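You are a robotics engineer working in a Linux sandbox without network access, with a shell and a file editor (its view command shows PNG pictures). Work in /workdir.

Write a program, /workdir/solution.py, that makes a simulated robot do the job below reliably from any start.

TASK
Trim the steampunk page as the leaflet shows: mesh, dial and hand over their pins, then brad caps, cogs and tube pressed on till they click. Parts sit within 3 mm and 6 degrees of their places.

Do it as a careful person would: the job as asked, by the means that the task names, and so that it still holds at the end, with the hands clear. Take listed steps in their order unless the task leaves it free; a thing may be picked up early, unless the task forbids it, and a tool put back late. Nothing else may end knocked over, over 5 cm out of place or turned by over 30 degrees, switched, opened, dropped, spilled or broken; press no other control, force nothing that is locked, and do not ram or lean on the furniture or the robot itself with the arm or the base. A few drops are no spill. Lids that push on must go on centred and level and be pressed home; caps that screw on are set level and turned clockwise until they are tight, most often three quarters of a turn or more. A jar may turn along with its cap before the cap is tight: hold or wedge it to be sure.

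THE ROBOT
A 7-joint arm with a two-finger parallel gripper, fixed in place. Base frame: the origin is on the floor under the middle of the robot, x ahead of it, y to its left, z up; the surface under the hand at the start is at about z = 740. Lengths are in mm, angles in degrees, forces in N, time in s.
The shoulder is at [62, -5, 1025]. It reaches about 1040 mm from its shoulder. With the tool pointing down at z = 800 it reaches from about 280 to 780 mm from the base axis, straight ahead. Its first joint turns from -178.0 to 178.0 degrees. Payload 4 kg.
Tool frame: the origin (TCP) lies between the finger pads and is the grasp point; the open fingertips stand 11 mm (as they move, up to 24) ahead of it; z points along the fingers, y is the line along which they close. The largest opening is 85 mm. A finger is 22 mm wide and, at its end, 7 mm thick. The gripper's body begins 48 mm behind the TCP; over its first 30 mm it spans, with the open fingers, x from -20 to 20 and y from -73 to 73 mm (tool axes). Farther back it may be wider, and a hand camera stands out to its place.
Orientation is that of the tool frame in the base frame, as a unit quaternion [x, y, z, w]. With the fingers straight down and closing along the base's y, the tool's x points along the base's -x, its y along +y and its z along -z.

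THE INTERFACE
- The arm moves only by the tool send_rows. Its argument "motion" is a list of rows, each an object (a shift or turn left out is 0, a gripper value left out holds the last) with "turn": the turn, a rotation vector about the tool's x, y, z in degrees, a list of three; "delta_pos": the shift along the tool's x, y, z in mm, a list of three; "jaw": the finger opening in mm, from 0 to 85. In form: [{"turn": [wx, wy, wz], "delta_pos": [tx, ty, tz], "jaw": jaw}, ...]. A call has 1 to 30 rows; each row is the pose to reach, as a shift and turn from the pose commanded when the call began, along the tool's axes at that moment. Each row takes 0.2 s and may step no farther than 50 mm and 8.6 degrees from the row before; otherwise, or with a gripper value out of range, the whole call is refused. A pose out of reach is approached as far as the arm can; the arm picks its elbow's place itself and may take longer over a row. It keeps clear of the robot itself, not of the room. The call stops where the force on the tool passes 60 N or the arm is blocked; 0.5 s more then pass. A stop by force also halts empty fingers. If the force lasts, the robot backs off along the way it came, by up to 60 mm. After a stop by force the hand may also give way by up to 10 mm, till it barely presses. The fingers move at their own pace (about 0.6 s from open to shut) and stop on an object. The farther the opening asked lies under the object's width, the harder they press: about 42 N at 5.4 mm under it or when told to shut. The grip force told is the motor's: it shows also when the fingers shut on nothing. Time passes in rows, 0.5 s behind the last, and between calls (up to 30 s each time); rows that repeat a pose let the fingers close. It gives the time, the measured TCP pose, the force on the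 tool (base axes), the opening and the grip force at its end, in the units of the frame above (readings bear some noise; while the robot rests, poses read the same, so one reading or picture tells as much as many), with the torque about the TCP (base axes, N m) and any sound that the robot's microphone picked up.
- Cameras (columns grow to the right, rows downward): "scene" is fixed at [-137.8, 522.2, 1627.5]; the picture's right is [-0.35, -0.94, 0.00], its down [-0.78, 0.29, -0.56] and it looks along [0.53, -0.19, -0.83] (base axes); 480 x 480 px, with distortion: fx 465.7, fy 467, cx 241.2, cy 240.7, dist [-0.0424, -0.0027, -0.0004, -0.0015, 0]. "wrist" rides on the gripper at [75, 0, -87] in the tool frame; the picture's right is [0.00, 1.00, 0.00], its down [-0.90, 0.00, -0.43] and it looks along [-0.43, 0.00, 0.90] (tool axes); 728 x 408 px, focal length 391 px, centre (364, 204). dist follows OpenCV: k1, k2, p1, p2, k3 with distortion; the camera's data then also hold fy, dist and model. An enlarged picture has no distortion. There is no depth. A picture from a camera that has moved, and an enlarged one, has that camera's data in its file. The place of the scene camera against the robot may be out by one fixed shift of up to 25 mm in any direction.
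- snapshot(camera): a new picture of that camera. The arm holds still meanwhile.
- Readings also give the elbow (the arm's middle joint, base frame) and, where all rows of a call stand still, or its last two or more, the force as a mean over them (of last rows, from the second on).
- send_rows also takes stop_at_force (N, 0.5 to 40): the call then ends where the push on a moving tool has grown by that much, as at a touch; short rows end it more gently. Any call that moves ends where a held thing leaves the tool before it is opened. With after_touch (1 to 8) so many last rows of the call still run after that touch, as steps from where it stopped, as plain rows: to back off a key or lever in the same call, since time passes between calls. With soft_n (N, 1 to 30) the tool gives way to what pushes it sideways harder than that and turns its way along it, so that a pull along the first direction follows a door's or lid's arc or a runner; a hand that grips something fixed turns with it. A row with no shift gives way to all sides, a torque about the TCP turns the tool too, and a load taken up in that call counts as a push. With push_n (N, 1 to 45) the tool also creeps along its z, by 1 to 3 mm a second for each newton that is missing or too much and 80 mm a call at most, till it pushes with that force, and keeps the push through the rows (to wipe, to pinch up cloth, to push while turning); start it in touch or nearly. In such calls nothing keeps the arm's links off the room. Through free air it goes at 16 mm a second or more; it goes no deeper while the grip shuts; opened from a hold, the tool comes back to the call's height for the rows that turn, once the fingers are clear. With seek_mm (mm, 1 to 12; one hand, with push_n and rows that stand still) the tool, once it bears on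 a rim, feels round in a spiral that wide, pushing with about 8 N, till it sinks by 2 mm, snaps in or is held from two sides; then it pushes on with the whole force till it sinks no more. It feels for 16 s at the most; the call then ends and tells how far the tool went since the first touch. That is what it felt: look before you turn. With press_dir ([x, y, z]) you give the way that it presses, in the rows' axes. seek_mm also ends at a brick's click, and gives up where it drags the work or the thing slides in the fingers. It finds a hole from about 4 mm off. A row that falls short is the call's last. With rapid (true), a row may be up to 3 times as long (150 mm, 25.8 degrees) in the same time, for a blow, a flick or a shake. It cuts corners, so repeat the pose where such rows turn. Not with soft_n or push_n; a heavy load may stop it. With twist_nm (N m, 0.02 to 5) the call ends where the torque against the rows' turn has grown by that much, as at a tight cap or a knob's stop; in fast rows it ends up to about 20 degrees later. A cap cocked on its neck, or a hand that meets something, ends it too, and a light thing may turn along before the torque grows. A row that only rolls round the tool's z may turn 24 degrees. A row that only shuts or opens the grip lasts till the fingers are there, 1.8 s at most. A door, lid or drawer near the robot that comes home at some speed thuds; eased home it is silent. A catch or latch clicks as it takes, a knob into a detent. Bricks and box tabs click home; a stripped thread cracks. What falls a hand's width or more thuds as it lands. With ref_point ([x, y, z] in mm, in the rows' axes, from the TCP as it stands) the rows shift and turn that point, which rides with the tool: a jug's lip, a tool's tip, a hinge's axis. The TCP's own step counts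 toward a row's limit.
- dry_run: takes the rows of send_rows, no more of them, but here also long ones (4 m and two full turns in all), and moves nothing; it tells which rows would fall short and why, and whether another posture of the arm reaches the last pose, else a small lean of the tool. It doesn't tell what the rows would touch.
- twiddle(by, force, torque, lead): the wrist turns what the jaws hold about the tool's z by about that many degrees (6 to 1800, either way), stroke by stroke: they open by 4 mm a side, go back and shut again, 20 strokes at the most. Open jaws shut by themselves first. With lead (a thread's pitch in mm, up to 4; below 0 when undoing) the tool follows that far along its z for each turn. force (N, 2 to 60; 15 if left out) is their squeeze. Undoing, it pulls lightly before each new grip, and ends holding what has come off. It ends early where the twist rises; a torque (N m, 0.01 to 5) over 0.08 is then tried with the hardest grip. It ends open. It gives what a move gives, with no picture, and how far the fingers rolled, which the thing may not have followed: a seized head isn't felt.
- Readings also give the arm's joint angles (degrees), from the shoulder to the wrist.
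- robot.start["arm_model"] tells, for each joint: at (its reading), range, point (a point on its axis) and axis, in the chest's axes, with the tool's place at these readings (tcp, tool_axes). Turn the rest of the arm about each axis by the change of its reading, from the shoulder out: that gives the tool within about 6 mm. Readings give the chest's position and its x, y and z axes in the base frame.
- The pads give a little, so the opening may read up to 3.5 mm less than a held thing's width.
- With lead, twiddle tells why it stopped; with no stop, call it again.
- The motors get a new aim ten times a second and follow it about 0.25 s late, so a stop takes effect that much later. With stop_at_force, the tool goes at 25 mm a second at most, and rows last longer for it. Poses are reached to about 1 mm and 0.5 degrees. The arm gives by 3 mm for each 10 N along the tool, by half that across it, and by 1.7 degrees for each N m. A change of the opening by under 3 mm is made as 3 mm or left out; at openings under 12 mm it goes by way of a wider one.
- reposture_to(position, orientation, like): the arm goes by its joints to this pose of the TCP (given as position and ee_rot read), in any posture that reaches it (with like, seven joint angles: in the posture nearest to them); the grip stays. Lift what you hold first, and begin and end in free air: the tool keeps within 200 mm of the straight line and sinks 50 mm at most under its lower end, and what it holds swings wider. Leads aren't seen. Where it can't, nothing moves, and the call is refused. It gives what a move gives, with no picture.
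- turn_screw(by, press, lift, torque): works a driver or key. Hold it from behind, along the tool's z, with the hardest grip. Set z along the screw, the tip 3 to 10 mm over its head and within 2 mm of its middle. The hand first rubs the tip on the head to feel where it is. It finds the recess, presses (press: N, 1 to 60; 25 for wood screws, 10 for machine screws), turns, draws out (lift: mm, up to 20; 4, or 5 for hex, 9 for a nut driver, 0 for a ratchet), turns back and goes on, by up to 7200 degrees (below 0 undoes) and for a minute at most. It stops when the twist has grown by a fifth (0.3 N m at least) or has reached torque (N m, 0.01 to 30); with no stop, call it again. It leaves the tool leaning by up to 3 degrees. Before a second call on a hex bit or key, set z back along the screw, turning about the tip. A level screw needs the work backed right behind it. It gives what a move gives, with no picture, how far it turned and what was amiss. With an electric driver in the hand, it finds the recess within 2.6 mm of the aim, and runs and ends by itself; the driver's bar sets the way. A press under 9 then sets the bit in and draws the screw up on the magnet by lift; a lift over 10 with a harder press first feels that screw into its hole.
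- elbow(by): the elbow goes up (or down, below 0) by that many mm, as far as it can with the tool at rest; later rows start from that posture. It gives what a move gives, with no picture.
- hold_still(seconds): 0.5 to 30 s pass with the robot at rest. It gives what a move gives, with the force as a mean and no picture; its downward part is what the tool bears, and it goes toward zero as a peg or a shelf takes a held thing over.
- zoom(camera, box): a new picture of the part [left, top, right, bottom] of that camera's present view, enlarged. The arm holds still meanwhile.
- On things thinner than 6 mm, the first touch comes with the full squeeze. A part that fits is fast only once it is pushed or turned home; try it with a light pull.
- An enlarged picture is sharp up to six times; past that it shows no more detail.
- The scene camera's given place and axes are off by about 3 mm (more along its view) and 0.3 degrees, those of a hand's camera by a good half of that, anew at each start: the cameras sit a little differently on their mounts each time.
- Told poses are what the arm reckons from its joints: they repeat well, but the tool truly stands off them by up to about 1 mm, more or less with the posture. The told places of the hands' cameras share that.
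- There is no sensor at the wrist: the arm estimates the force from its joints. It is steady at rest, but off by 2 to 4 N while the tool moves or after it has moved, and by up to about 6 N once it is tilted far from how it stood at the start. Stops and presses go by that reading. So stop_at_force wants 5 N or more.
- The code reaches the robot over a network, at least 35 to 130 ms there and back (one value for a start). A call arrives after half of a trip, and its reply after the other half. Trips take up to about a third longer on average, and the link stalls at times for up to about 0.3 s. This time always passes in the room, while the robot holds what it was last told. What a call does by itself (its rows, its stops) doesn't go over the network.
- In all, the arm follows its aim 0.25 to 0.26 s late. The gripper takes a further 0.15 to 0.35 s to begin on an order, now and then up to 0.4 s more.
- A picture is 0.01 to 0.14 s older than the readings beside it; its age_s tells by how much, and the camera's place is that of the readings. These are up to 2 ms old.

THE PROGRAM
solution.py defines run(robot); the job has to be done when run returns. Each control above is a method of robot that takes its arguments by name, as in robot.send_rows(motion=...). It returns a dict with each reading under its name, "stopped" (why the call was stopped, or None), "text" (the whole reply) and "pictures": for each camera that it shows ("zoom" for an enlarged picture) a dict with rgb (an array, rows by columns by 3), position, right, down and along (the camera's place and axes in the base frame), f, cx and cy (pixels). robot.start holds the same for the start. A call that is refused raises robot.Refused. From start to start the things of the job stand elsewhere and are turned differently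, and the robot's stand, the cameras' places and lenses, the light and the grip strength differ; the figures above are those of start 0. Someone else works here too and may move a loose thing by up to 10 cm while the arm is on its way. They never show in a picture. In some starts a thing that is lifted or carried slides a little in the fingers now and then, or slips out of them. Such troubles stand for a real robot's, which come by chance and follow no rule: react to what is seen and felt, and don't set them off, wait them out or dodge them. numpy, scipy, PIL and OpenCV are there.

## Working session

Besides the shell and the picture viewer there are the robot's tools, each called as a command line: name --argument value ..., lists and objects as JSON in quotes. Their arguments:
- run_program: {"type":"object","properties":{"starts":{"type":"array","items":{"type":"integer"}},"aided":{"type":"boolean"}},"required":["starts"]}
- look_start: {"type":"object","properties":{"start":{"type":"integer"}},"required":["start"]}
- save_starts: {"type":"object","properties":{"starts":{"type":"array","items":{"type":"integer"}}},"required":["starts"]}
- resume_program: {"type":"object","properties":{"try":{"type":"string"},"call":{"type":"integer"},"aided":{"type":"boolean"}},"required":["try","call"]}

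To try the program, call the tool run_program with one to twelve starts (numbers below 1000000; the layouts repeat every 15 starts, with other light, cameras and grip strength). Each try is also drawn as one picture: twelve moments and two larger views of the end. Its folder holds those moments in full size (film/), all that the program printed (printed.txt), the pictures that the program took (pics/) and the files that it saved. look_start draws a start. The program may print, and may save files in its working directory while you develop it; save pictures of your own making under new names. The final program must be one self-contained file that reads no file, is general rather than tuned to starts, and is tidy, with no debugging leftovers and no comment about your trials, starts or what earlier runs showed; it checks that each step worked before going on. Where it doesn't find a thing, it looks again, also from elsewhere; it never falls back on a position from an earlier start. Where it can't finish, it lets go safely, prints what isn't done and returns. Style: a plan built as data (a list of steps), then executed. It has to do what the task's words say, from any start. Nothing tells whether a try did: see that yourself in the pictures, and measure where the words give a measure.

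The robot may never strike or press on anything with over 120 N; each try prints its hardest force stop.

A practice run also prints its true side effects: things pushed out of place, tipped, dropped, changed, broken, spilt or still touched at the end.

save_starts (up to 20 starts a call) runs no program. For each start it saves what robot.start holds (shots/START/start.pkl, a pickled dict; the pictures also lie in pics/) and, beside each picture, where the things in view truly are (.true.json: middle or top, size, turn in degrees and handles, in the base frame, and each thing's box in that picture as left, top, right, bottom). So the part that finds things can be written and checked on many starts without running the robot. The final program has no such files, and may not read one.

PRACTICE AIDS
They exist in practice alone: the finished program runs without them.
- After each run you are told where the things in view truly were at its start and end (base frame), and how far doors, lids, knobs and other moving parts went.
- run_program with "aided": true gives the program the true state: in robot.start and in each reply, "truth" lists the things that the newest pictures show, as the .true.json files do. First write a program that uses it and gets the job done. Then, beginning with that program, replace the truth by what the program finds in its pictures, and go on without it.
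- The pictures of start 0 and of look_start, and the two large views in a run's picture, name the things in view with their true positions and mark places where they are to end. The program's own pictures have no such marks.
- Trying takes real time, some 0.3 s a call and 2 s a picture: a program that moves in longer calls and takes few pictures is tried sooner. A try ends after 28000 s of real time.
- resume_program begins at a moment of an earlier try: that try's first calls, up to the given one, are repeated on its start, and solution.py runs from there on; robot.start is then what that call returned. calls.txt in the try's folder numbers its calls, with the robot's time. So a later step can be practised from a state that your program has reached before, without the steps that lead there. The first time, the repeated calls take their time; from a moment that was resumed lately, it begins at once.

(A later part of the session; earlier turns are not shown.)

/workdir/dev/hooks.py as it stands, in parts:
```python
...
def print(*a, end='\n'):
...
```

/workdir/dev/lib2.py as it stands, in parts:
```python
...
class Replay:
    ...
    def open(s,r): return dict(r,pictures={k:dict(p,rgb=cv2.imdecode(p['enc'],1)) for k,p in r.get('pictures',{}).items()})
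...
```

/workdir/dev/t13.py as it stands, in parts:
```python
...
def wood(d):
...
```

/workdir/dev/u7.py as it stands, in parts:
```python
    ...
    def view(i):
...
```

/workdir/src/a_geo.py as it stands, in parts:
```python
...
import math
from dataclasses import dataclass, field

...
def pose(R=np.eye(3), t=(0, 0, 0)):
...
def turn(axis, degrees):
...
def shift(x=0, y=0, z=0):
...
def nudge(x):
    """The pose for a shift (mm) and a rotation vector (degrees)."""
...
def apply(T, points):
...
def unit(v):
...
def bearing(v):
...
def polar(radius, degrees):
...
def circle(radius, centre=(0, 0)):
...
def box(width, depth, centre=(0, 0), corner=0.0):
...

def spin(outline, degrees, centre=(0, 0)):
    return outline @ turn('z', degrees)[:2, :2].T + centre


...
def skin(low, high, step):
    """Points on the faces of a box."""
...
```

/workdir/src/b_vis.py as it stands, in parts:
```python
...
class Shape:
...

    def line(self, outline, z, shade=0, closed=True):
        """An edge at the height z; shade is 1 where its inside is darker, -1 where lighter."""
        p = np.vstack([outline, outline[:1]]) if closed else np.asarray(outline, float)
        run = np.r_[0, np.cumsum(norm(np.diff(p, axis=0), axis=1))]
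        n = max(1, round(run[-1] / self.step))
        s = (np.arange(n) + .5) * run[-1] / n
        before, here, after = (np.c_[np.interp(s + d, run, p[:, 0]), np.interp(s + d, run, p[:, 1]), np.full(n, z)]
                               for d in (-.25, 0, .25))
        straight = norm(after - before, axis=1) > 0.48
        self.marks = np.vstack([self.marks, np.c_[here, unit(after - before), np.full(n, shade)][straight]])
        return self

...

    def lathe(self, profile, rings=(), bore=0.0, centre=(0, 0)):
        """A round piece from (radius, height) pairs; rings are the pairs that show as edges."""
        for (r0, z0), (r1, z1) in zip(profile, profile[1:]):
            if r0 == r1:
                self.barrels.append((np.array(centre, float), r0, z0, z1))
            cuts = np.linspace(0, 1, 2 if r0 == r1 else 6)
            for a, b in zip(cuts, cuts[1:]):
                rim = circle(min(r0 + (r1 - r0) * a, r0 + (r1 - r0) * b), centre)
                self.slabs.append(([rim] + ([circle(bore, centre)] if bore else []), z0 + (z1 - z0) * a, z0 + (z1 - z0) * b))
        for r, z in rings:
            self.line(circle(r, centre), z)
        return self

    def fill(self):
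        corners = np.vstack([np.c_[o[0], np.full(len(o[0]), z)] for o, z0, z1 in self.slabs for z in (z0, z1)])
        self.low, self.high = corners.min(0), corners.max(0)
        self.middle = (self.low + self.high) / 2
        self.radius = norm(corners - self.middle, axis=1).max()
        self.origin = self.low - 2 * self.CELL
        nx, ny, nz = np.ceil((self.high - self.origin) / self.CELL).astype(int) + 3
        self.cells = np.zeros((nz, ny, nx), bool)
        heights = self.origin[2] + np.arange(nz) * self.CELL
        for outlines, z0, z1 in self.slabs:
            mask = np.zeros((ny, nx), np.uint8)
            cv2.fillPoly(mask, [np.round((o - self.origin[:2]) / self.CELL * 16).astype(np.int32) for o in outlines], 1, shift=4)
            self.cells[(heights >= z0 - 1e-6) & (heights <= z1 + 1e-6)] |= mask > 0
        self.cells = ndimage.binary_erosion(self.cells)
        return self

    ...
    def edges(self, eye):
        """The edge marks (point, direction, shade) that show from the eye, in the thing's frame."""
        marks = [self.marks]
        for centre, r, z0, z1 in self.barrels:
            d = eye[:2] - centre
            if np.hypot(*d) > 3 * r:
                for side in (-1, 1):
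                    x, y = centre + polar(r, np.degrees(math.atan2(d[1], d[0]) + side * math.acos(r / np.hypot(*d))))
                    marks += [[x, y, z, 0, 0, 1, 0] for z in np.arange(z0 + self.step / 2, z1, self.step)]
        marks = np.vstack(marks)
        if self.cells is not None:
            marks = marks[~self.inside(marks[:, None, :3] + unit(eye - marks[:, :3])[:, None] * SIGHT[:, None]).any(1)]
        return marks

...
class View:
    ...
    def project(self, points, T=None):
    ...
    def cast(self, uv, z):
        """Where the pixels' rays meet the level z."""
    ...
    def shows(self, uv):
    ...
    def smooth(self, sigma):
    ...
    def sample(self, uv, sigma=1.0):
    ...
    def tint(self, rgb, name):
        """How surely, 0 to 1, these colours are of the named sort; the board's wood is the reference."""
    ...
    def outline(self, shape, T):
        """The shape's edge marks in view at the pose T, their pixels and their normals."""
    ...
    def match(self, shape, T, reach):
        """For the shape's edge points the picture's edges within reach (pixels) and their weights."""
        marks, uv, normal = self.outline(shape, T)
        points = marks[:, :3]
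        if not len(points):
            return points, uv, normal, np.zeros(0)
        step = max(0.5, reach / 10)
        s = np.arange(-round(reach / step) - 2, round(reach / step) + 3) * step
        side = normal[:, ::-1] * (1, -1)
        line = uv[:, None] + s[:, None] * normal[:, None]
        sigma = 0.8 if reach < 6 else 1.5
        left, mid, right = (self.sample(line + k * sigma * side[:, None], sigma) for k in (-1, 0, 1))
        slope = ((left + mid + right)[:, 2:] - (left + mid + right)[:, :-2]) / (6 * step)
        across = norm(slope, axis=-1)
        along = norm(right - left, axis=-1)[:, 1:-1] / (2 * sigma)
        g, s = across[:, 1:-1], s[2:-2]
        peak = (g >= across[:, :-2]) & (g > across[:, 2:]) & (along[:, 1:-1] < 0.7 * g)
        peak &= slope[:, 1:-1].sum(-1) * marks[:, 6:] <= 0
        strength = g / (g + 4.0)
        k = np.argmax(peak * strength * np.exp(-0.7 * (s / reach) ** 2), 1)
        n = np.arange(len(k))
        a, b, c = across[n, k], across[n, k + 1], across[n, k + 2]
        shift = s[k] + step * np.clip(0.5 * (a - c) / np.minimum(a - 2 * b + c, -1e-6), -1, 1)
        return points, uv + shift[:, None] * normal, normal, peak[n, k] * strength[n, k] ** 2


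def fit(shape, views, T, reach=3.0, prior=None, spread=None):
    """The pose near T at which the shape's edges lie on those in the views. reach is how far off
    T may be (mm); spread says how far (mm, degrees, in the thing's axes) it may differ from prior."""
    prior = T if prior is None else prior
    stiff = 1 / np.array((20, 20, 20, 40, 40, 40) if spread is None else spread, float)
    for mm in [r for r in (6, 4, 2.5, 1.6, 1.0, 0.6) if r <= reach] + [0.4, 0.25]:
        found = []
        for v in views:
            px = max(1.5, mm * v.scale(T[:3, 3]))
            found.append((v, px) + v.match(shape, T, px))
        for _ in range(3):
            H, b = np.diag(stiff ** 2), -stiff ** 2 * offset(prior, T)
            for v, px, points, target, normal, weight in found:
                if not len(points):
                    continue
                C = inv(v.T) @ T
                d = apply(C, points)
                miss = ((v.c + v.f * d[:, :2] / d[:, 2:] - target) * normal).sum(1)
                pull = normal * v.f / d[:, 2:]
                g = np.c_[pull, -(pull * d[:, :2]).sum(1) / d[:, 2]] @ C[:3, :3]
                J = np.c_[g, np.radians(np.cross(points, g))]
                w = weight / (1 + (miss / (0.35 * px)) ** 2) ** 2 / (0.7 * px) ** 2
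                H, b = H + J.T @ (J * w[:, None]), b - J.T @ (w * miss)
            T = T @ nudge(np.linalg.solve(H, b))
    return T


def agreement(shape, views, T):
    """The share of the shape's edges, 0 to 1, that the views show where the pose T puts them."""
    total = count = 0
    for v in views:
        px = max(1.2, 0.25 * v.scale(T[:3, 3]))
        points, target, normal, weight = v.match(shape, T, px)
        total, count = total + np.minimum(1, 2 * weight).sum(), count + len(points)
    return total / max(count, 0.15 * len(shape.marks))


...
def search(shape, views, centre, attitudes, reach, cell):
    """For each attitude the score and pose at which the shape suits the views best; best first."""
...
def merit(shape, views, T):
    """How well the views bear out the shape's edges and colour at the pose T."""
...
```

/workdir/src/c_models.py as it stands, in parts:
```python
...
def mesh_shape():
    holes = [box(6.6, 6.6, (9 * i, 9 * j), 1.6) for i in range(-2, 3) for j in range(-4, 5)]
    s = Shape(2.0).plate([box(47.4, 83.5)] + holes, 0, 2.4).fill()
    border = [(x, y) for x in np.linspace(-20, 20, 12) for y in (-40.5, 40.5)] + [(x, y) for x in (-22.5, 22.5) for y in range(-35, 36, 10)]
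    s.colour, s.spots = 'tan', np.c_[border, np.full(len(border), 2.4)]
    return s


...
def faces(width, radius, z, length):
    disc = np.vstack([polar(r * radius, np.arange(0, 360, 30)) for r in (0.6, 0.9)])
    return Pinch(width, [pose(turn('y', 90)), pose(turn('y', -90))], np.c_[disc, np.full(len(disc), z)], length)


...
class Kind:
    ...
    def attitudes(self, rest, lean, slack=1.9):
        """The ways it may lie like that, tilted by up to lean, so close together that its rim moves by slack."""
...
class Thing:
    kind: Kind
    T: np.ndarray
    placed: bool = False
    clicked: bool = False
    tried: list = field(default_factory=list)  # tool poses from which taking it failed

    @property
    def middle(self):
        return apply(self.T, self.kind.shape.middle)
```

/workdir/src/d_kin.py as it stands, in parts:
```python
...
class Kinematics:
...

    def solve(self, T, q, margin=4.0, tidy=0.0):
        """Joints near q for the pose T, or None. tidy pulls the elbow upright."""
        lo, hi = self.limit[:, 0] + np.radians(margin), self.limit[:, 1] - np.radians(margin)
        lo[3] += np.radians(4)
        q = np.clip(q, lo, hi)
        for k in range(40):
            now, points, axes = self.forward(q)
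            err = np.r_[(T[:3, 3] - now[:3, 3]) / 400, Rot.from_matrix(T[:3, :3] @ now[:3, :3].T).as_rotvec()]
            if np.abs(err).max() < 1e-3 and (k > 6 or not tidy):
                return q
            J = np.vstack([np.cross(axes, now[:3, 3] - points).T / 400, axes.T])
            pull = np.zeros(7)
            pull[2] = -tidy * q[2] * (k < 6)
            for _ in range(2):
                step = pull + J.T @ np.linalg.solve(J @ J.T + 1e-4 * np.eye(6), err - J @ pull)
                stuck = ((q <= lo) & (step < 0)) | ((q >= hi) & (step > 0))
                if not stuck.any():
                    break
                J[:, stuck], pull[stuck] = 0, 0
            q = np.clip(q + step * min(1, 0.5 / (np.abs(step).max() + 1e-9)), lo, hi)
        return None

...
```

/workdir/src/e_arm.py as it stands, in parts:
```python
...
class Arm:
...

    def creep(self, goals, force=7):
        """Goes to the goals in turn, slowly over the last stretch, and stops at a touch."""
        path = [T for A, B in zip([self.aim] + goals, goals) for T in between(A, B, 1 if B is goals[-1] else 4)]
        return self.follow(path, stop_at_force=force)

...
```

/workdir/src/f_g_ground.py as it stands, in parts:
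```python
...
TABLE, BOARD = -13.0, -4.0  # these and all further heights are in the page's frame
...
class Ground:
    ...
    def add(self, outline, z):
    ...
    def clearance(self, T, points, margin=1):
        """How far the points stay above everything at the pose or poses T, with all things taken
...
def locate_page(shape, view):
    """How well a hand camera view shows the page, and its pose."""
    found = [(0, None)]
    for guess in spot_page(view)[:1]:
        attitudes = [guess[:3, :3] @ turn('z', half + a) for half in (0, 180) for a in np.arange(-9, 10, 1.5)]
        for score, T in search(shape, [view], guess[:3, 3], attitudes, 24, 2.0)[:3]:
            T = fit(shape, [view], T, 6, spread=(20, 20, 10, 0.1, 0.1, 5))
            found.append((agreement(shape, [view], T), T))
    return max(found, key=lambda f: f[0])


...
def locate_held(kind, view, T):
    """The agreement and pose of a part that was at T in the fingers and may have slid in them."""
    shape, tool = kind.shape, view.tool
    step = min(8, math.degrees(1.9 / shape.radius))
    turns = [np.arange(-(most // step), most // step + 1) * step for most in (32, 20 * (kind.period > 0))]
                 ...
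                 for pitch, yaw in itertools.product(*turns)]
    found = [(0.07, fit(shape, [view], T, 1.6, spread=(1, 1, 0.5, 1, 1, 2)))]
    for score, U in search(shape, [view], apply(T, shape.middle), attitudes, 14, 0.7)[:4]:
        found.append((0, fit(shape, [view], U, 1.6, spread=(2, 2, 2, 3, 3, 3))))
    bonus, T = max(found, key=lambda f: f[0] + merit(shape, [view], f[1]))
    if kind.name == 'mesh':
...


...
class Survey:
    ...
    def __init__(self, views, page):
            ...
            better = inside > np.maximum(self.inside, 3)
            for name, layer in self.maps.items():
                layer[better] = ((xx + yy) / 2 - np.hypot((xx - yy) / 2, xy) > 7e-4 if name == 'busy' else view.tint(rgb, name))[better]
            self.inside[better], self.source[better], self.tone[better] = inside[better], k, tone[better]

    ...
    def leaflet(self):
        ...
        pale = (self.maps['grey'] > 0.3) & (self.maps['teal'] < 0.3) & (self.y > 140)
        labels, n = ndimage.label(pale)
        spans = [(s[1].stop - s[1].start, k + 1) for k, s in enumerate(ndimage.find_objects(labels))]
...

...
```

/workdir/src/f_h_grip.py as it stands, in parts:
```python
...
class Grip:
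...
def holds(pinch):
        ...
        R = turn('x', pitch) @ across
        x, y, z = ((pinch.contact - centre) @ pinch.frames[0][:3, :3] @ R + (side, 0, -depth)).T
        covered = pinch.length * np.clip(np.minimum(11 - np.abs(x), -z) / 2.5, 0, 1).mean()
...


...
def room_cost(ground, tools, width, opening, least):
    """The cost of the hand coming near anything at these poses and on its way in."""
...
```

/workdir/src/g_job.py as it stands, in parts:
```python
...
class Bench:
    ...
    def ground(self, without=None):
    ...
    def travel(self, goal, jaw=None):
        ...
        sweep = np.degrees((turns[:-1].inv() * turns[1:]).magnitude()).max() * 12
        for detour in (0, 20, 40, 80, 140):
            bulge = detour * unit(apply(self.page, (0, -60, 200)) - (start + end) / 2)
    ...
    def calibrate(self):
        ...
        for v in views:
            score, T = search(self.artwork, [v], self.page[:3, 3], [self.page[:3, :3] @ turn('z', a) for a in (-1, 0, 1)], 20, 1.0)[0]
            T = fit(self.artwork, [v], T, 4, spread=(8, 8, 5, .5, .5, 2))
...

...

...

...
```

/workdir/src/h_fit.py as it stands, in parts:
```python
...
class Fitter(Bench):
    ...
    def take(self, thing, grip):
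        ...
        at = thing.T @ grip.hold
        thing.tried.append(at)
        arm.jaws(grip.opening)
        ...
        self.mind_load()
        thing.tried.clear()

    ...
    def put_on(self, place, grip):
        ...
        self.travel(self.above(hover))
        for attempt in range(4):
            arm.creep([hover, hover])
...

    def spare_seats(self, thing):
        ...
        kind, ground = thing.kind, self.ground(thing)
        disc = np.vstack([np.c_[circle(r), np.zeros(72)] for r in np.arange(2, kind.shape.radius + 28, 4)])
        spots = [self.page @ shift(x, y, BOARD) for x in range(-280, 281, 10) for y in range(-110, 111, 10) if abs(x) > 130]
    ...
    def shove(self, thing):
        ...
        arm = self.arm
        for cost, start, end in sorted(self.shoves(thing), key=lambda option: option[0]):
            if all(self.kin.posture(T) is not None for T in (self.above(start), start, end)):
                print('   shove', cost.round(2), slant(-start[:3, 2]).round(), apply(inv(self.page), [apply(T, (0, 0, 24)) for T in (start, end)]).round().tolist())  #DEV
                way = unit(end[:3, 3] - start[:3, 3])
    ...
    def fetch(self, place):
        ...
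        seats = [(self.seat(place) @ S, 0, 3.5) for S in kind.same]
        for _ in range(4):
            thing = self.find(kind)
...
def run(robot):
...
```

```bash
cd /workdir && python - <<'EOF'
def sub(p,*pairs):
    s=open('src/'+p).read()
    for a,b in pairs:
        assert a in s,(p,a)
        s=s.replace(a,b)
    open('src/'+p,'w').write(s)
sub('a_geo.py',('from dataclasses import dataclass, field','from dataclasses import dataclass'))
sub('b_vis.py',
 ('def line(self, outline, z, shade=0, closed=True):','def line(self, outline, z, shade=0):'),
 ("p = np.vstack([outline, outline[:1]]) if closed else np.asarray(outline, float)","p = np.vstack([outline, outline[:1]])"),
 ("        run = np.r_[0,","        arc = np.r_[0,"),("round(run[-1]","round(arc[-1]"),("* run[-1] / n","* arc[-1] / n"),("s + d, run,","s + d, arc,"),
 ("bore=0.0, centre=(0, 0)):","bore=0.0):"),("self.barrels.append((np.array(centre, float), r0, z0, z1))","self.barrels.append((r0, z0, z1))"),
 ("r0 + (r1 - r0) * b), centre)","r0 + (r1 - r0) * b))"),("circle(bore, centre)","circle(bore)"),("self.line(circle(r, centre), z)","self.line(circle(r), z)"),
 ("""        for centre, r, z0, z1 in self.barrels:
            d = eye[:2] - centre
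            if np.hypot(*d) > 3 * r:
                for side in (-1, 1):
                    x, y = centre + polar(r, np.degrees(math.atan2(d[1], d[0]) + side * math.acos(r / np.hypot(*d))))
""","""        for r, z0, z1 in self.barrels:
            if norm(eye[:2]) > 3 * r:
                for side in (-1, 1):
                    x, y = polar(r, bearing(eye) + side * math.degrees(math.acos(r / norm(eye[:2]))))
"""),
 ("        shift = s[k] + step","        found = s[k] + step"),("uv + shift[:, None] * normal","uv + found[:, None] * normal"),
 ("def fit(shape, views, T, reach=3.0, prior=None, spread=None):","def fit(shape, views, T, reach, spread=(20, 20, 20, 40, 40, 40)):"),
 ("it may differ from prior.","it may differ from T."),
 ("""    prior = T if prior is None else prior
    stiff = 1 / np.array((20, 20, 20, 40, 40, 40) if spread is None else spread, float)
""","""    prior, stiff = T, 1 / np.array(spread, float)
"""),
 ("""        points, target, normal, weight = v.match(shape, T, px)
        total, count = total + np.minimum(1, 2 * weight).sum(), count + len(points)
""","""        weight = v.match(shape, T, px)[-1]
        total, count = total + np.minimum(1, 2 * weight).sum(), count + len(weight)
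"""))
sub('c_models.py',("tried: list = field(default_factory=list)  # tool","tried: tuple = ()  # tool"))
sub('h_fit.py',("thing.tried.append(at)","thing.tried += (at,)"),("thing.tried.clear()","thing.tried = ()"),("for attempt in range(4):","for _ in range(4):"),
 ("for cost, start, end in sorted","for _, start, end in sorted"),("print('   shove', cost.round(2),","print('   shove', _.round(2),"))
sub('d_kin.py',("def solve(self, T, q, margin=4.0, tidy=0.0):","def solve(self, T, q, tidy=0.0):"),("np.radians(margin)","np.radians(4)"))
sub('e_arm.py',("def creep(self, goals, force=7):","def creep(self, goals):"),("stop_at_force=force","stop_at_force=7"))
sub('f_g_ground.py',("for score, T in search(shape, [view], guess","for _, T in search(shape, [view], guess"),("for score, U in search(shape, [view], apply(T","for _, U in search(shape, [view], apply(T"),
 ("    bonus, T = max(found, key=lambda f: f[0] + merit(shape, [view], f[1]))","    _, T = max(found, key=lambda f: f[0] + merit(shape, [view], f[1]))"),("labels, n = ndimage.label","labels, _ = ndimage.label"))
sub('f_h_grip.py',("x, y, z = ((pinch.contact","x, _, z = ((pinch.contact"))
sub('g_job.py',("            score, T = search(self.artwork, [v]","            _, T = search(self.artwork, [v]"))
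EOF
python build.py final; awk 'length>125{print FILENAME": "FNR": "$0}' src/*.py | grep -v "#DEV"
```

```text
src/a_geo.py: 125:     grid = np.stack(np.meshgrid(*[np.linspace(a, b, math.ceil((b - a) / step) + 1) for a, b in zip(low, high)]), -1).reshape(-1, 3)
src/b_vis.py: 57:             cv2.fillPoly(mask, [np.round((o - self.origin[:2]) / self.CELL * 16).astype(np.int32) for o in outlines], 1, shift=4)
src/b_vis.py: 91:             self.sketches[key] = np.random.default_rng(0).permutation(self.edges(self.middle + 200 * unit(np.array(key))))[:160]
src/b_vis.py: 149:         return cv2.remap(self.smooth(sigma), flat, None, cv2.INTER_LINEAR, borderMode=cv2.BORDER_REPLICATE).reshape(np.shape(uv)[:-1] + (3,))
src/c_models.py: 13:     for centre, teeth, tip, root in (((6.5, 107.5), 10, 14, 11.3), ((74.5, 20.5), 10, 13, 10.5), ((-71.5, -46.5), 12, 16, 12.8)):
src/c_models.py: 49:     border = [(x, y) for x in np.linspace(-20, 20, 12) for y in (-40.5, 40.5)] + [(x, y) for x in (-22.5, 22.5) for y in range(-35, 36, 10)]
src/c_models.py: 142:              tumbled=[side @ turn('z', -9), side.T @ turn('z', 9), over], topples=[(20, 0.4), (35, 0.8), (46, 1.4), (90, 3), (115, 3.5)]),
src/f_g_ground.py: 6: PINS = [(40, 62, 24), (40, 98, 12), (-50, 71, 10.2), (-50, -1, 10.2), (50, -70, 10.2), (16.4, -36.4, 10.2), (44.7, -16.6, 10.2)]
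src/f_g_ground.py: 26:                 p = apply(self.frame @ thing.T, np.vstack([np.c_[outlines[0], np.full(len(outlines[0]), z)] for z in (z0, z1)]))
src/f_g_ground.py: 31:             self.add(np.array([left + depth * back, right + depth * back, right + 200 * back, left + 200 * back]), TABLE + 2.1 * (depth + 2))
src/f_g_ground.py: 66:         masks = [cv2.fillPoly(np.zeros((91, 91), np.float32), [np.round(spin(o, yaw) / cell + 45).astype(np.int32) for o in outlines], 1)
src/f_g_ground.py: 129:     starts = [seat, shift(z=2) @ seat] + [T for _, T in search(shape, views, apply(seat, shape.middle), kind.attitudes(kind.rest, 0), 4, 0.7)[:2]]
src/f_g_ground.py: 155:                 layer[better] = ((xx + yy) / 2 - np.hypot((xx - yy) / 2, xy) > 7e-4 if name == 'busy' else view.tint(rgb, name))[better]
src/f_g_ground.py: 213:             height = -ground.clearance(shift(*spot), skin((-6, -6, 0), (6, 6, 0), 6), -2) + (kind.rest @ kind.shape.middle)[2] + 7 * kind.lies
src/f_h_grip.py: 19:     for pitch, side, depth in itertools.product(range(0, 360, 10), (0, -3.5, 3.5, -7, 7, -10, 10, -11.3, 11.3), np.arange(-2, 9.1, 0.7)):
src/f_h_grip.py: 85:             rooms = np.array([room_cost(ground, tools[batch], pinch.width, o, 0.3 - kind.scrape) + 0.6 * k for k, o in enumerate(openings)])
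src/f_h_grip.py: 93:                 totals = spent + at_seat[i, near] + room_cost(ground, places[near] @ hold[i], pinch.width, pinch.width + 6, -drops[near])
src/f_h_grip.py: 98:                             limit, best = total - 0.08, Grip(hold[i], pinch.width, openings[rooms[:, k].argmin()], places[near[j]])
src/g_job.py: 40:             path = np.array([pose(self.kin.forward(arm.q + s * (q - arm.q))[0][:3, :3], start + s * (end - start) + bulge * math.sin(math.pi * s))
src/g_job.py: 42:             if ground.clearance(path, points, 5).min() > min(10, ground.clearance(np.array([arm.T, goal]), points, 5).min() - 1):
src/g_job.py: 116:             _, T = search(self.artwork, [v], self.page[:3, 3], [self.page[:3, :3] @ turn('z', a) for a in (-1, 0, 1)], 20, 1.0)[0]
src/g_job.py: 123:             out = [x[:6] / (2, 2, 3, .2, .2, .2), Rot.from_matrix((self.page @ nudge(x[6:12]))[:3, :3]).as_euler('xyz', degrees=True)[:2] / 0.05, x[12:] / 0.15]
src/g_job.py: 150:             self.arm.wood[:] = np.median(np.vstack([v.sample(uv)[v.shows(uv)] for v in views for uv in [v.project(bare)]]), 0)
src/g_job.py: 180:         free = all(norm(thing.middle - t.middle) > 0.5 * max(22, t.kind.shape.radius, thing.kind.shape.radius) for t in rivals)
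src/h_fit.py: 142:             seats.append((pose(R, spot - (R @ kind.shape.middle) * (1, 1, 0) - (0, 0, (kind.points @ R[2]).min())), cost, 2.0))
```

```bash
cd /workdir && python - <<'EOF'
def sub(p,*pairs):
    s=open('src/'+p).read()
    for a,b in pairs:
        assert a in s,(p,a)
        s=s.replace(a,b)
    open('src/'+p,'w').write(s)
sub('a_geo.py',("    grid = np.stack(np.meshgrid(*[np.linspace(a, b, math.ceil((b - a) / step) + 1) for a, b in zip(low, high)]), -1).reshape(-1, 3)\n",
"    axes = [np.linspace(a, b, math.ceil((b - a) / step) + 1) for a, b in zip(low, high)]\n    grid = np.stack(np.meshgrid(*axes), -1).reshape(-1, 3)\n"))
sub('b_vis.py',
("            cv2.fillPoly(mask, [np.round((o - self.origin[:2]) / self.CELL * 16).astype(np.int32) for o in outlines], 1, shift=4)\n",
"            polygons = [np.round((o - self.origin[:2]) / self.CELL * 16).astype(np.int32) for o in outlines]\n            cv2.fillPoly(mask, polygons, 1, shift=4)\n"),
("            self.sketches[key] = np.random.default_rng(0).permutation(self.edges(self.middle + 200 * unit(np.array(key))))[:160]\n",
"            marks = self.edges(self.middle + 200 * unit(np.array(key)))\n            self.sketches[key] = np.random.default_rng(0).permutation(marks)[:160]\n"),
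("        return cv2.remap(self.smooth(sigma), flat, None, cv2.INTER_LINEAR, borderMode=cv2.BORDER_REPLICATE).reshape(np.shape(uv)[:-1] + (3,))\n",
"        rgb = cv2.remap(self.smooth(sigma), flat, None, cv2.INTER_LINEAR, borderMode=cv2.BORDER_REPLICATE)\n        return rgb.reshape(np.shape(uv)[:-1] + (3,))\n"))
sub('c_models.py',
("((74.5, 20.5), 10, 13, 10.5), ((-71.5","((74.5, 20.5), 10, 13, 10.5),\n                                     ((-71.5"),
("for y in (-40.5, 40.5)] + [(x, y)","for y in (-40.5, 40.5)]\n    border += [(x, y)"),
("side.T @ turn('z', 9), over], topples","side.T @ turn('z', 9), over],\n             topples"))
sub('f_g_ground.py',
("(-50, -1, 10.2), (50, -70","(-50, -1, 10.2),\n        (50, -70"),
("                p = apply(self.frame @ thing.T, np.vstack([np.c_[outlines[0], np.full(len(outlines[0]), z)] for z in (z0, z1)]))\n",
"                p = apply(self.frame @ thing.T, np.vstack([at_height(outlines[0], z) for z in (z0, z1)]))\n"),
("            self.add(np.array([left + depth * back, right + depth * back, right + 200 * back, left + 200 * back]), TABLE + 2.1 * (depth + 2))\n",
"            behind = np.array([end + d * back for end in (left, right) for d in (depth, 200)])\n            self.add(behind, TABLE + 2.1 * (depth + 2))\n"),
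("""        masks = [cv2.fillPoly(np.zeros((91, 91), np.float32), [np.round(spin(o, yaw) / cell + 45).astype(np.int32) for o in outlines], 1)
                 for outlines in ([box(177, 241)], [box(270, 310), box(200, 264)])]
""","""        outlines = [np.round(spin(box(*size), yaw) / cell + 45).astype(np.int32) for size in ((177, 241), (200, 264), (270, 310))]
        masks = [cv2.fillPoly(np.zeros((91, 91), np.float32), part, 1) for part in (outlines[:1], outlines[1:])]
""".replace("for size in ((177, 241), (200, 264), (270, 310))]","\n                    for size in ((177, 241), (200, 264), (270, 310))]").replace(" \n","\n")),
("    starts = [seat, shift(z=2) @ seat] + [T for _, T in search(shape, views, apply(seat, shape.middle), kind.attitudes(kind.rest, 0), 4, 0.7)[:2]]\n",
"    spotted = search(shape, views, apply(seat, shape.middle), kind.attitudes(kind.rest, 0), 4, 0.7)\n    starts = [seat, shift(z=2) @ seat] + [T for _, T in spotted[:2]]\n"),
("""            for name, layer in self.maps.items():
                layer[better] = ((xx + yy) / 2 - np.hypot((xx - yy) / 2, xy) > 7e-4 if name == 'busy' else view.tint(rgb, name))[better]
""","""            busy = (xx + yy) / 2 - np.hypot((xx - yy) / 2, xy) > 7e-4
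            for name, layer in self.maps.items():
                layer[better] = (busy if name == 'busy' else view.tint(rgb, name))[better]
"""),
("            height = -ground.clearance(shift(*spot), skin((-6, -6, 0), (6, 6, 0), 6), -2) + (kind.rest @ kind.shape.middle)[2] + 7 * kind.lies\n            centre = view.cast(view.project(spot), spot[2] + height)\n",
"            floor = spot[2] - ground.clearance(shift(*spot), skin((-6, -6, 0), (6, 6, 0), 6), -2)\n            centre = view.cast(view.project(spot), floor + (kind.rest @ kind.shape.middle)[2] + 7 * kind.lies)\n"))
sub('a_geo.py',("def spin(outline,","def at_height(outline, z):\n    return np.c_[outline, np.full(len(outline), z)]\n\n\ndef spin(outline,"))
sub('b_vis.py',("np.c_[o[0], np.full(len(o[0]), z)]","at_height(o[0], z)"))
sub('c_models.py',("np.c_[border, np.full(len(border), 2.4)]","at_height(border, 2.4)"),("np.c_[disc, np.full(len(disc), z)]","at_height(disc, z)"))
sub('f_h_grip.py',
("    for pitch, side, depth in itertools.product(range(0, 360, 10), (0, -3.5, 3.5, -7, 7, -10, 10, -11.3, 11.3), np.arange(-2, 9.1, 0.7)):\n",
"    sides, depths = (0, -3.5, 3.5, -7, 7, -10, 10, -11.3, 11.3), np.arange(-2, 9.1, 0.7)\n    for pitch, side, depth in itertools.product(range(0, 360, 10), sides, depths):\n"),
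("0.3 - kind.scrape) + 0.6 * k for k, o in enumerate(openings)])","0.3 - kind.scrape) + 0.6 * k\n                              for k, o in enumerate(openings)])"),
("                totals = spent + at_seat[i, near] + room_cost(ground, places[near] @ hold[i], pinch.width, pinch.width + 6, -drops[near])\n",
"                room = room_cost(ground, places[near] @ hold[i], pinch.width, pinch.width + 6, -drops[near])\n                totals = spent + at_seat[i, near] + room\n"),
("                            limit, best = total - 0.08, Grip(hold[i], pinch.width, openings[rooms[:, k].argmin()], places[near[j]])\n",
"                            best = Grip(hold[i], pinch.width, openings[rooms[:, k].argmin()], places[near[j]])\n                            limit = total - 0.08\n"))
sub('g_job.py',
("[0][:3, :3], start + s * (end - start) + bulge","[0][:3, :3],\n                                  start + s * (end - start) + bulge"),
("            if ground.clearance(path, points, 5).min() > min(10, ground.clearance(np.array([arm.T, goal]), points, 5).min() - 1):\n",
"            if ground.clearance(path, points, 5).min() > room:\n"),
("        for detour in (0, 20,","        room = min(10, ground.clearance(np.array([arm.T, goal]), points, 5).min() - 1)\n        for detour in (0, 20,"),
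("        found = []\n        for v in views:\n            _, T = search(self.artwork, [v], self.page[:3, 3], [self.page[:3, :3] @ turn('z', a) for a in (-1, 0, 1)], 20, 1.0)[0]\n",
"        found, attitudes = [], [self.page[:3, :3] @ turn('z', a) for a in (-1, 0, 1)]\n        for v in views:\n            _, T = search(self.artwork, [v], self.page[:3, 3], attitudes, 20, 1.0)[0]\n"),
("            out = [x[:6] / (2, 2, 3, .2, .2, .2), Rot.from_matrix((self.page @ nudge(x[6:12]))[:3, :3]).as_euler('xyz', degrees=True)[:2] / 0.05, x[12:] / 0.15]\n",
"            \"\"\"x holds the mount's correction, the page's, and how far the arm strayed for each view.\"\"\"\n            tilt = Rot.from_matrix((self.page @ nudge(x[6:12]))[:3, :3]).as_euler('xyz', degrees=True)[:2]\n            out = [x[:6] / (2, 2, 3, .2, .2, .2), tilt / 0.05, x[12:] / 0.15]\n"),
("            self.arm.wood[:] = np.median(np.vstack([v.sample(uv)[v.shows(uv)] for v in views for uv in [v.project(bare)]]), 0)\n",
"            colours = [v.sample(v.project(bare))[v.shows(v.project(bare))] for v in views]\n            self.arm.wood[:] = np.median(np.vstack(colours), 0)\n"),
("        free = all(norm(thing.middle - t.middle) > 0.5 * max(22, t.kind.shape.radius, thing.kind.shape.radius) for t in rivals)\n",
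"        radius = max(22, thing.kind.shape.radius)\n        free = all(norm(thing.middle - t.middle) > 0.5 * max(radius, t.kind.shape.radius) for t in rivals)\n"))
sub('h_fit.py',
("            seats.append((pose(R, spot - (R @ kind.shape.middle) * (1, 1, 0) - (0, 0, (kind.points @ R[2]).min())), cost, 2.0))\n",
"            foot = np.r_[(R @ kind.shape.middle)[:2], (kind.points @ R[2]).min()]\n            seats.append((pose(R, spot - foot), cost, 2.0))\n"),
("np.c_[circle(r), np.zeros(72)]","at_height(circle(r), 0)"))
EOF
python build.py main; cat dev/t13.py | head -30; grep -n "outlines = \[" -A3 src/f_g_ground.py
```

```text
exec(open('/workdir/dev/lib2.py').read())
D=dataset(); K=make_kinds(); rng=np.random.default_rng(int(sys.argv[2]) if sys.argv[2:] else 1)
def wood(d):
    P=apply(d['page'],np.c_[np.random.uniform(110,300,800)*np.random.choice([-1,1],800),np.random.uniform(-140,140,800),np.full(800,-4)])
    return np.median(np.vstack([v.sample(uv)[v.shows(uv)] for v in d['survey'] for uv in [v.project(P)]]),0)
res={}
for n in list(D)[int(sys.argv[1])::2]:
    d=D[n]; w=wood(d); g=Ground(d['page'],[(-330,240),(330,240)])
    for i,(a,t,vs) in enumerate(d['close']):
        for v in vs: v.wood=w
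        k=K[kname(a)]
        tr=nearest_truth(a,t,vs)
        if tr is None: continue
        c=np.array(tr['centre'])+rng.uniform(-4,4,3); t0=time.time()
        m,T=locate(k,vs,c,g); res[n,i]=T
        e=apply(T,k.shape.middle)-tr['centre']; tilt=slant(T[:3,2]) if k.name!='tube' else abs(90-slant(T[:3,2]))
        dy=(bearing(T[:3,2 if k.name=='tube' else 0])-tr['yaw']+180)%360-180
        per=180 if k.name=='tube' else k.period
        dy=(dy+per/2)%per-per/2 if per else 0
        print('%-10s %2d m %.2f tilt %3.0f/%3.0f'%(k.name,n,m,tilt,tr['tilt']),e.round(1),'%4.0f'%dy,'misfit %.1f'%g.misfit(k,T),'%.1fs'%(time.time()-t0),flush=True); [v.blurs.clear() for v in vs]
pickle.dump(res,open('dev/res_%s.pkl'%sys.argv[1],'wb'))
68:        outlines = [np.round(spin(box(*size), yaw) / cell + 45).astype(np.int32)
69-                    for size in ((177, 241), (200, 264), (270, 310))]
70-        masks = [cv2.fillPoly(np.zeros((91, 91), np.float32), part, 1) for part in (outlines[:1], outlines[1:])]
71-        scores.append(sum(cv2.filter2D(layer, -1, m / m.sum()) for layer, m in zip((pale, seen - pale), masks)))
```

run_program --starts '[46,49,50,51,56,57]' --aided true

```text
start 46: the program ran to its end; ended at 786 s after 451 calls; force stops 0; side effects: none; picture: runs/021_start46/film.png
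truly, at the start (base frame, mm): stiffened mesh patch middle [272.0, 682.0, 758.0], turned -45.0 degrees; pocket watch dial middle [548.0, 509.0, 753.0], turned 146.0 degrees; red watch hand middle [598.0, 428.0, 753.0], turned 91.0 degrees; silver brad cap middle [168.0, 516.0, 755.0], turned 55.0 degrees; silver brad cap middle [447.0, 287.0, 755.0], turned -113.0 degrees; silver brad cap middle [482.0, 225.0, 755.0], turned -132.0 degrees; large page cog middle [377.0, 320.0, 756.0], turned -92.0 degrees; middle page cog middle [132.0, 581.0, 756.0], turned 102.0 degrees; small page cog middle [251.0, 393.0, 752.0], turned -142.0 degrees; teal glitter tube middle [209.0, 741.0, 756.0], turned -137.0 degrees; mesh-printed board page middle [343.0, 520.0, 763.0], turned -45.0 degrees; page project board middle [343.0, 520.0, 748.0], turned -45.0 degrees
truly, at the end (base frame, mm): stiffened mesh patch middle [333.0, 580.0, 754.0], turned 135.0 degrees; pocket watch dial middle [420.0, 540.0, 757.0], turned -45.0 degrees; red watch hand middle [423.0, 533.0, 765.0], turned -17.0 degrees; silver brad cap middle [358.0, 605.0, 761.0], turned -89.0 degrees; silver brad cap middle [307.0, 555.0, 761.0], turned 145.0 degrees; silver brad cap middle [415.0, 535.0, 775.0], turned -26.0 degrees; large page cog middle [329.0, 435.0, 762.0], turned -106.0 degrees; middle page cog middle [329.0, 483.0, 762.0], turned -45.0 degrees; small page cog middle [363.0, 477.0, 762.0], turned 114.0 degrees; teal glitter tube middle [248.0, 490.0, 764.0], turned 135.0 degrees; mesh-printed board page middle [343.0, 520.0, 763.0], turned -45.0 degrees; page project board middle [343.0, 520.0, 748.0], turned -45.0 degrees; page leaflet middle [547.0, 795.0, 873.0], turned -46.0 degrees

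start 49: the program ran to its end; ended at 725 s after 423 calls; force stops 0; side effects: none; picture: runs/021_start49/film.png
truly, at the start (base frame, mm): stiffened mesh patch middle [525.0, 190.0, 758.0], turned -90.0 degrees; pocket watch dial middle [606.0, -275.0, 753.0], turned 153.0 degrees; red watch hand middle [558.0, -199.0, 753.0], turned -14.0 degrees; silver brad cap middle [296.0, 71.0, 746.0], turned -36.0 degrees; silver brad cap middle [302.0, 12.0, 746.0], turned 114.0 degrees; silver brad cap middle [347.0, -282.0, 755.0], turned 88.0 degrees; large page cog middle [413.0, -131.0, 756.0], turned 22.0 degrees; middle page cog middle [494.0, 332.0, 756.0], turned 161.0 degrees; small page cog middle [296.0, 153.0, 747.0], turned -10.0 degrees; teal glitter tube middle [567.0, 266.0, 756.0], turned -38.0 degrees; mesh-printed board page middle [460.0, 25.0, 763.0], turned -90.0 degrees; page project board middle [460.0, 25.0, 748.0], turned -90.0 degrees; page leaflet middle [793.0, -51.0, 873.0], turned -82.0 degrees
truly, at the end (base frame, mm): stiffened mesh patch middle [495.0, 75.0, 754.0], turned 90.0 degrees; pocket watch dial middle [529.0, -16.0, 757.0], turned -90.0 degrees; red watch hand middle [526.0, -23.0, 765.0], turned -62.0 degrees; silver brad cap middle [522.0, -15.0, 775.0], turned -58.0 degrees; silver brad cap middle [531.0, 75.0, 761.0], turned 115.0 degrees; silver brad cap middle [459.0, 75.0, 761.0], turned -12.0 degrees; large page cog middle [390.0, -25.0, 762.0], turned -90.0 degrees; middle page cog middle [423.0, 8.0, 762.0], turned -90.0 degrees; small page cog middle [443.0, -20.0, 762.0], turned -90.0 degrees; teal glitter tube middle [372.0, 71.0, 764.0], turned 90.0 degrees; mesh-printed board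 page middle [460.0, 25.0, 763.0], turned -90.0 degrees; page project board middle [460.0, 25.0, 748.0], turned -90.0 degrees; page leaflet middle [793.0, -51.0, 873.0], turned -82.0 degrees

start 50: the program ran to its end; ended at 817 s after 475 calls; force stops 0; side effects: none; picture: runs/021_start50/film.png
truly, at the start (base frame, mm): stiffened mesh patch middle [308.0, 647.0, 758.0], turned -45.0 degrees; pocket watch dial middle [607.0, 392.0, 753.0], turned 102.0 degrees; red watch hand middle [612.0, 468.0, 745.0], turned -40.0 degrees; silver brad cap middle [530.0, 210.0, 755.0], turned 95.0 degrees; silver brad cap middle [491.0, 195.0, 755.0], turned 126.0 degrees; silver brad cap middle [433.0, 311.0, 755.0], turned -141.0 degrees; large page cog middle [176.0, 665.0, 756.0], turned -110.0 degrees; middle page cog middle [133.0, 510.0, 753.0], turned 15.0 degrees; small page cog middle [57.0, 613.0, 752.0], turned -172.0 degrees; teal glitter tube middle [282.0, 812.0, 747.0], turned 148.0 degrees; mesh-printed board page middle [378.0, 484.0, 763.0], turned -45.0 degrees; page project board middle [378.0, 484.0, 748.0], turned -45.0 degrees
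truly, at the end (base frame, mm): stiffened mesh patch middle [368.0, 545.0, 754.0], turned -45.0 degrees; pocket watch dial middle [456.0, 505.0, 757.0], turned -45.0 degrees; red watch hand middle [459.0, 498.0, 765.0], turned -17.0 degrees; silver brad cap middle [451.0, 500.0, 775.0], turned 53.0 degrees; silver brad cap middle [343.0, 519.0, 761.0], turned -167.0 degrees; silver brad cap middle [393.0, 570.0, 761.0], turned 62.0 degrees; large page cog middle [364.0, 400.0, 762.0], turned 135.0 degrees; middle page cog middle [364.0, 447.0, 762.0], turned -45.0 degrees; small page cog middle [398.0, 441.0, 762.0], turned -126.0 degrees; teal glitter tube middle [284.0, 455.0, 764.0], turned 135.0 degrees; mesh-printed board page middle [379.0, 485.0, 763.0], turned -45.0 degrees; page project board middle [378.0, 484.0, 748.0], turned -45.0 degrees; page leaflet middle [639.0, 683.0, 873.0], turned -28.0 degrees

start 51: the program ran to its end; ended at 842 s after 486 calls; force stops 0; side effects: none; picture: runs/021_start51/film.png
truly, at the start (base frame, mm): stiffened mesh patch middle [272.0, 682.0, 758.0], turned -45.0 degrees; pocket watch dial middle [519.0, 479.0, 753.0], turned -148.0 degrees; red watch hand middle [610.0, 440.0, 753.0], turned 49.0 degrees; silver brad cap middle [475.0, 218.0, 755.0], turned 174.0 degrees; silver brad cap middle [405.0, 415.0, 755.0], turned 93.0 degrees; silver brad cap middle [438.0, 325.0, 755.0], turned -148.0 degrees; large page cog middle [166.0, 556.0, 756.0], turned -171.0 degrees; middle page cog middle [103.0, 687.0, 756.0], turned -108.0 degrees; small page cog middle [124.0, 755.0, 752.0], turned 138.0 degrees; teal glitter tube middle [202.0, 789.0, 756.0], turned -132.0 degrees
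truly, at the end (base frame, mm): stiffened mesh patch middle [333.0, 580.0, 754.0], turned -45.0 degrees; pocket watch dial middle [421.0, 541.0, 757.0], turned -45.0 degrees; red watch hand middle [424.0, 533.0, 765.0], turned -17.0 degrees; silver brad cap middle [416.0, 535.0, 775.0], turned 78.0 degrees; silver brad cap middle [358.0, 605.0, 761.0], turned -35.0 degrees; silver brad cap middle [307.0, 554.0, 761.0], turned -136.0 degrees; large page cog middle [329.0, 435.0, 762.0], turned -165.0 degrees; middle page cog middle [329.0, 482.0, 762.0], turned -45.0 degrees; small page cog middle [363.0, 476.0, 762.0], turned 159.0 degrees; teal glitter tube middle [249.0, 490.0, 764.0], turned -45.0 degrees; mesh-printed board page middle [343.0, 520.0, 763.0], turned -45.0 degrees; page project board middle [343.0, 520.0, 748.0], turned -45.0 degrees; page leaflet middle [588.0, 694.0, 873.0], turned -37.0 degrees

start 56: the program ran to its end; ended at 917 s after 515 calls; force stops 0; side effects: none; picture: runs/021_start56/film.png
truly, at the start (base frame, mm): stiffened mesh patch middle [525.0, 240.0, 758.0], turned -90.0 degrees; pocket watch dial middle [573.0, -217.0, 753.0], turned 157.0 degrees; red watch hand middle [619.0, 90.0, 745.0], turned -67.0 degrees; silver brad cap middle [477.0, -41.0, 755.0], turned 100.0 degrees; silver brad cap middle [284.0, -50.0, 747.0], turned 75.0 degrees; silver brad cap middle [300.0, 32.0, 746.0], turned 57.0 degrees; large page cog middle [434.0, 398.0, 753.0], turned -9.0 degrees; middle page cog middle [368.0, 357.0, 756.0], turned 87.0 degrees; small page cog middle [303.0, 343.0, 752.0], turned 104.0 degrees; teal glitter tube middle [603.0, 359.0, 756.0], turned 53.0 degrees; mesh-printed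 board page middle [460.0, 75.0, 763.0], turned -90.0 degrees; page project board middle [460.0, 75.0, 748.0], turned -90.0 degrees; page leaflet middle [787.0, 75.0, 873.0], turned -80.0 degrees
truly, at the end (base frame, mm): stiffened mesh patch middle [496.0, 125.0, 754.0], turned 90.0 degrees; pocket watch dial middle [529.0, 35.0, 757.0], turned -91.0 degrees; red watch hand middle [526.0, 27.0, 765.0], turned -62.0 degrees; silver brad cap middle [531.0, 125.0, 761.0], turned -52.0 degrees; silver brad cap middle [459.0, 125.0, 761.0], turned 158.0 degrees; silver brad cap middle [522.0, 35.0, 775.0], turned -150.0 degrees; large page cog middle [390.0, 25.0, 762.0], turned -150.0 degrees; middle page cog middle [424.0, 58.0, 762.0], turned -90.0 degrees; small page cog middle [444.0, 30.0, 762.0], turned 150.0 degrees; teal glitter tube middle [372.0, 121.0, 764.0], turned -90.0 degrees; mesh-printed board page middle [460.0, 75.0, 763.0], turned -90.0 degrees; page project board middle [460.0, 75.0, 748.0], turned -90.0 degrees; page leaflet middle [787.0, 75.0, 873.0], turned -80.0 degrees

start 57: the program ran to its end; ended at 766 s after 452 calls; force stops 0; side effects: none; picture: runs/021_start57/film.png
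truly, at the start (base frame, mm): stiffened mesh patch middle [272.0, 541.0, 758.0], turned -45.0 degrees; pocket watch dial middle [644.0, 283.0, 753.0], turned 113.0 degrees; red watch hand middle [435.0, 508.0, 749.0], turned 24.0 degrees; silver brad cap middle [384.0, 237.0, 755.0], turned -25.0 degrees; silver brad cap middle [344.0, 201.0, 755.0], turned 133.0 degrees; silver brad cap middle [446.0, 100.0, 755.0], turned -31.0 degrees; large page cog middle [111.0, 378.0, 752.0], turned -46.0 degrees; middle page cog middle [146.0, 563.0, 756.0], turned 122.0 degrees; small page cog middle [91.0, 459.0, 756.0], turned 34.0 degrees; teal glitter tube middle [179.0, 676.0, 752.0], turned -27.0 degrees
truly, at the end (base frame, mm): stiffened mesh patch middle [333.0, 439.0, 754.0], turned -45.0 degrees; pocket watch dial middle [421.0, 400.0, 757.0], turned -45.0 degrees; red watch hand middle [424.0, 391.0, 765.0], turned -16.0 degrees; silver brad cap middle [415.0, 394.0, 775.0], turned 103.0 degrees; silver brad cap middle [358.0, 464.0, 761.0], turned 123.0 degrees; silver brad cap middle [307.0, 413.0, 761.0], turned -5.0 degrees; large page cog middle [329.0, 293.0, 762.0], turned -105.0 degrees; middle page cog middle [329.0, 341.0, 762.0], turned -45.0 degrees; small page cog middle [363.0, 335.0, 762.0], turned -86.0 degrees; teal glitter tube middle [248.0, 349.0, 764.0], turned 135.0 degrees; mesh-printed board page middle [343.0, 378.0, 763.0], turned -45.0 degrees; page project board middle [343.0, 378.0, 748.0], turned -45.0 degrees; page leaflet middle [641.0, 545.0, 873.0], turned -44.0 degrees
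```

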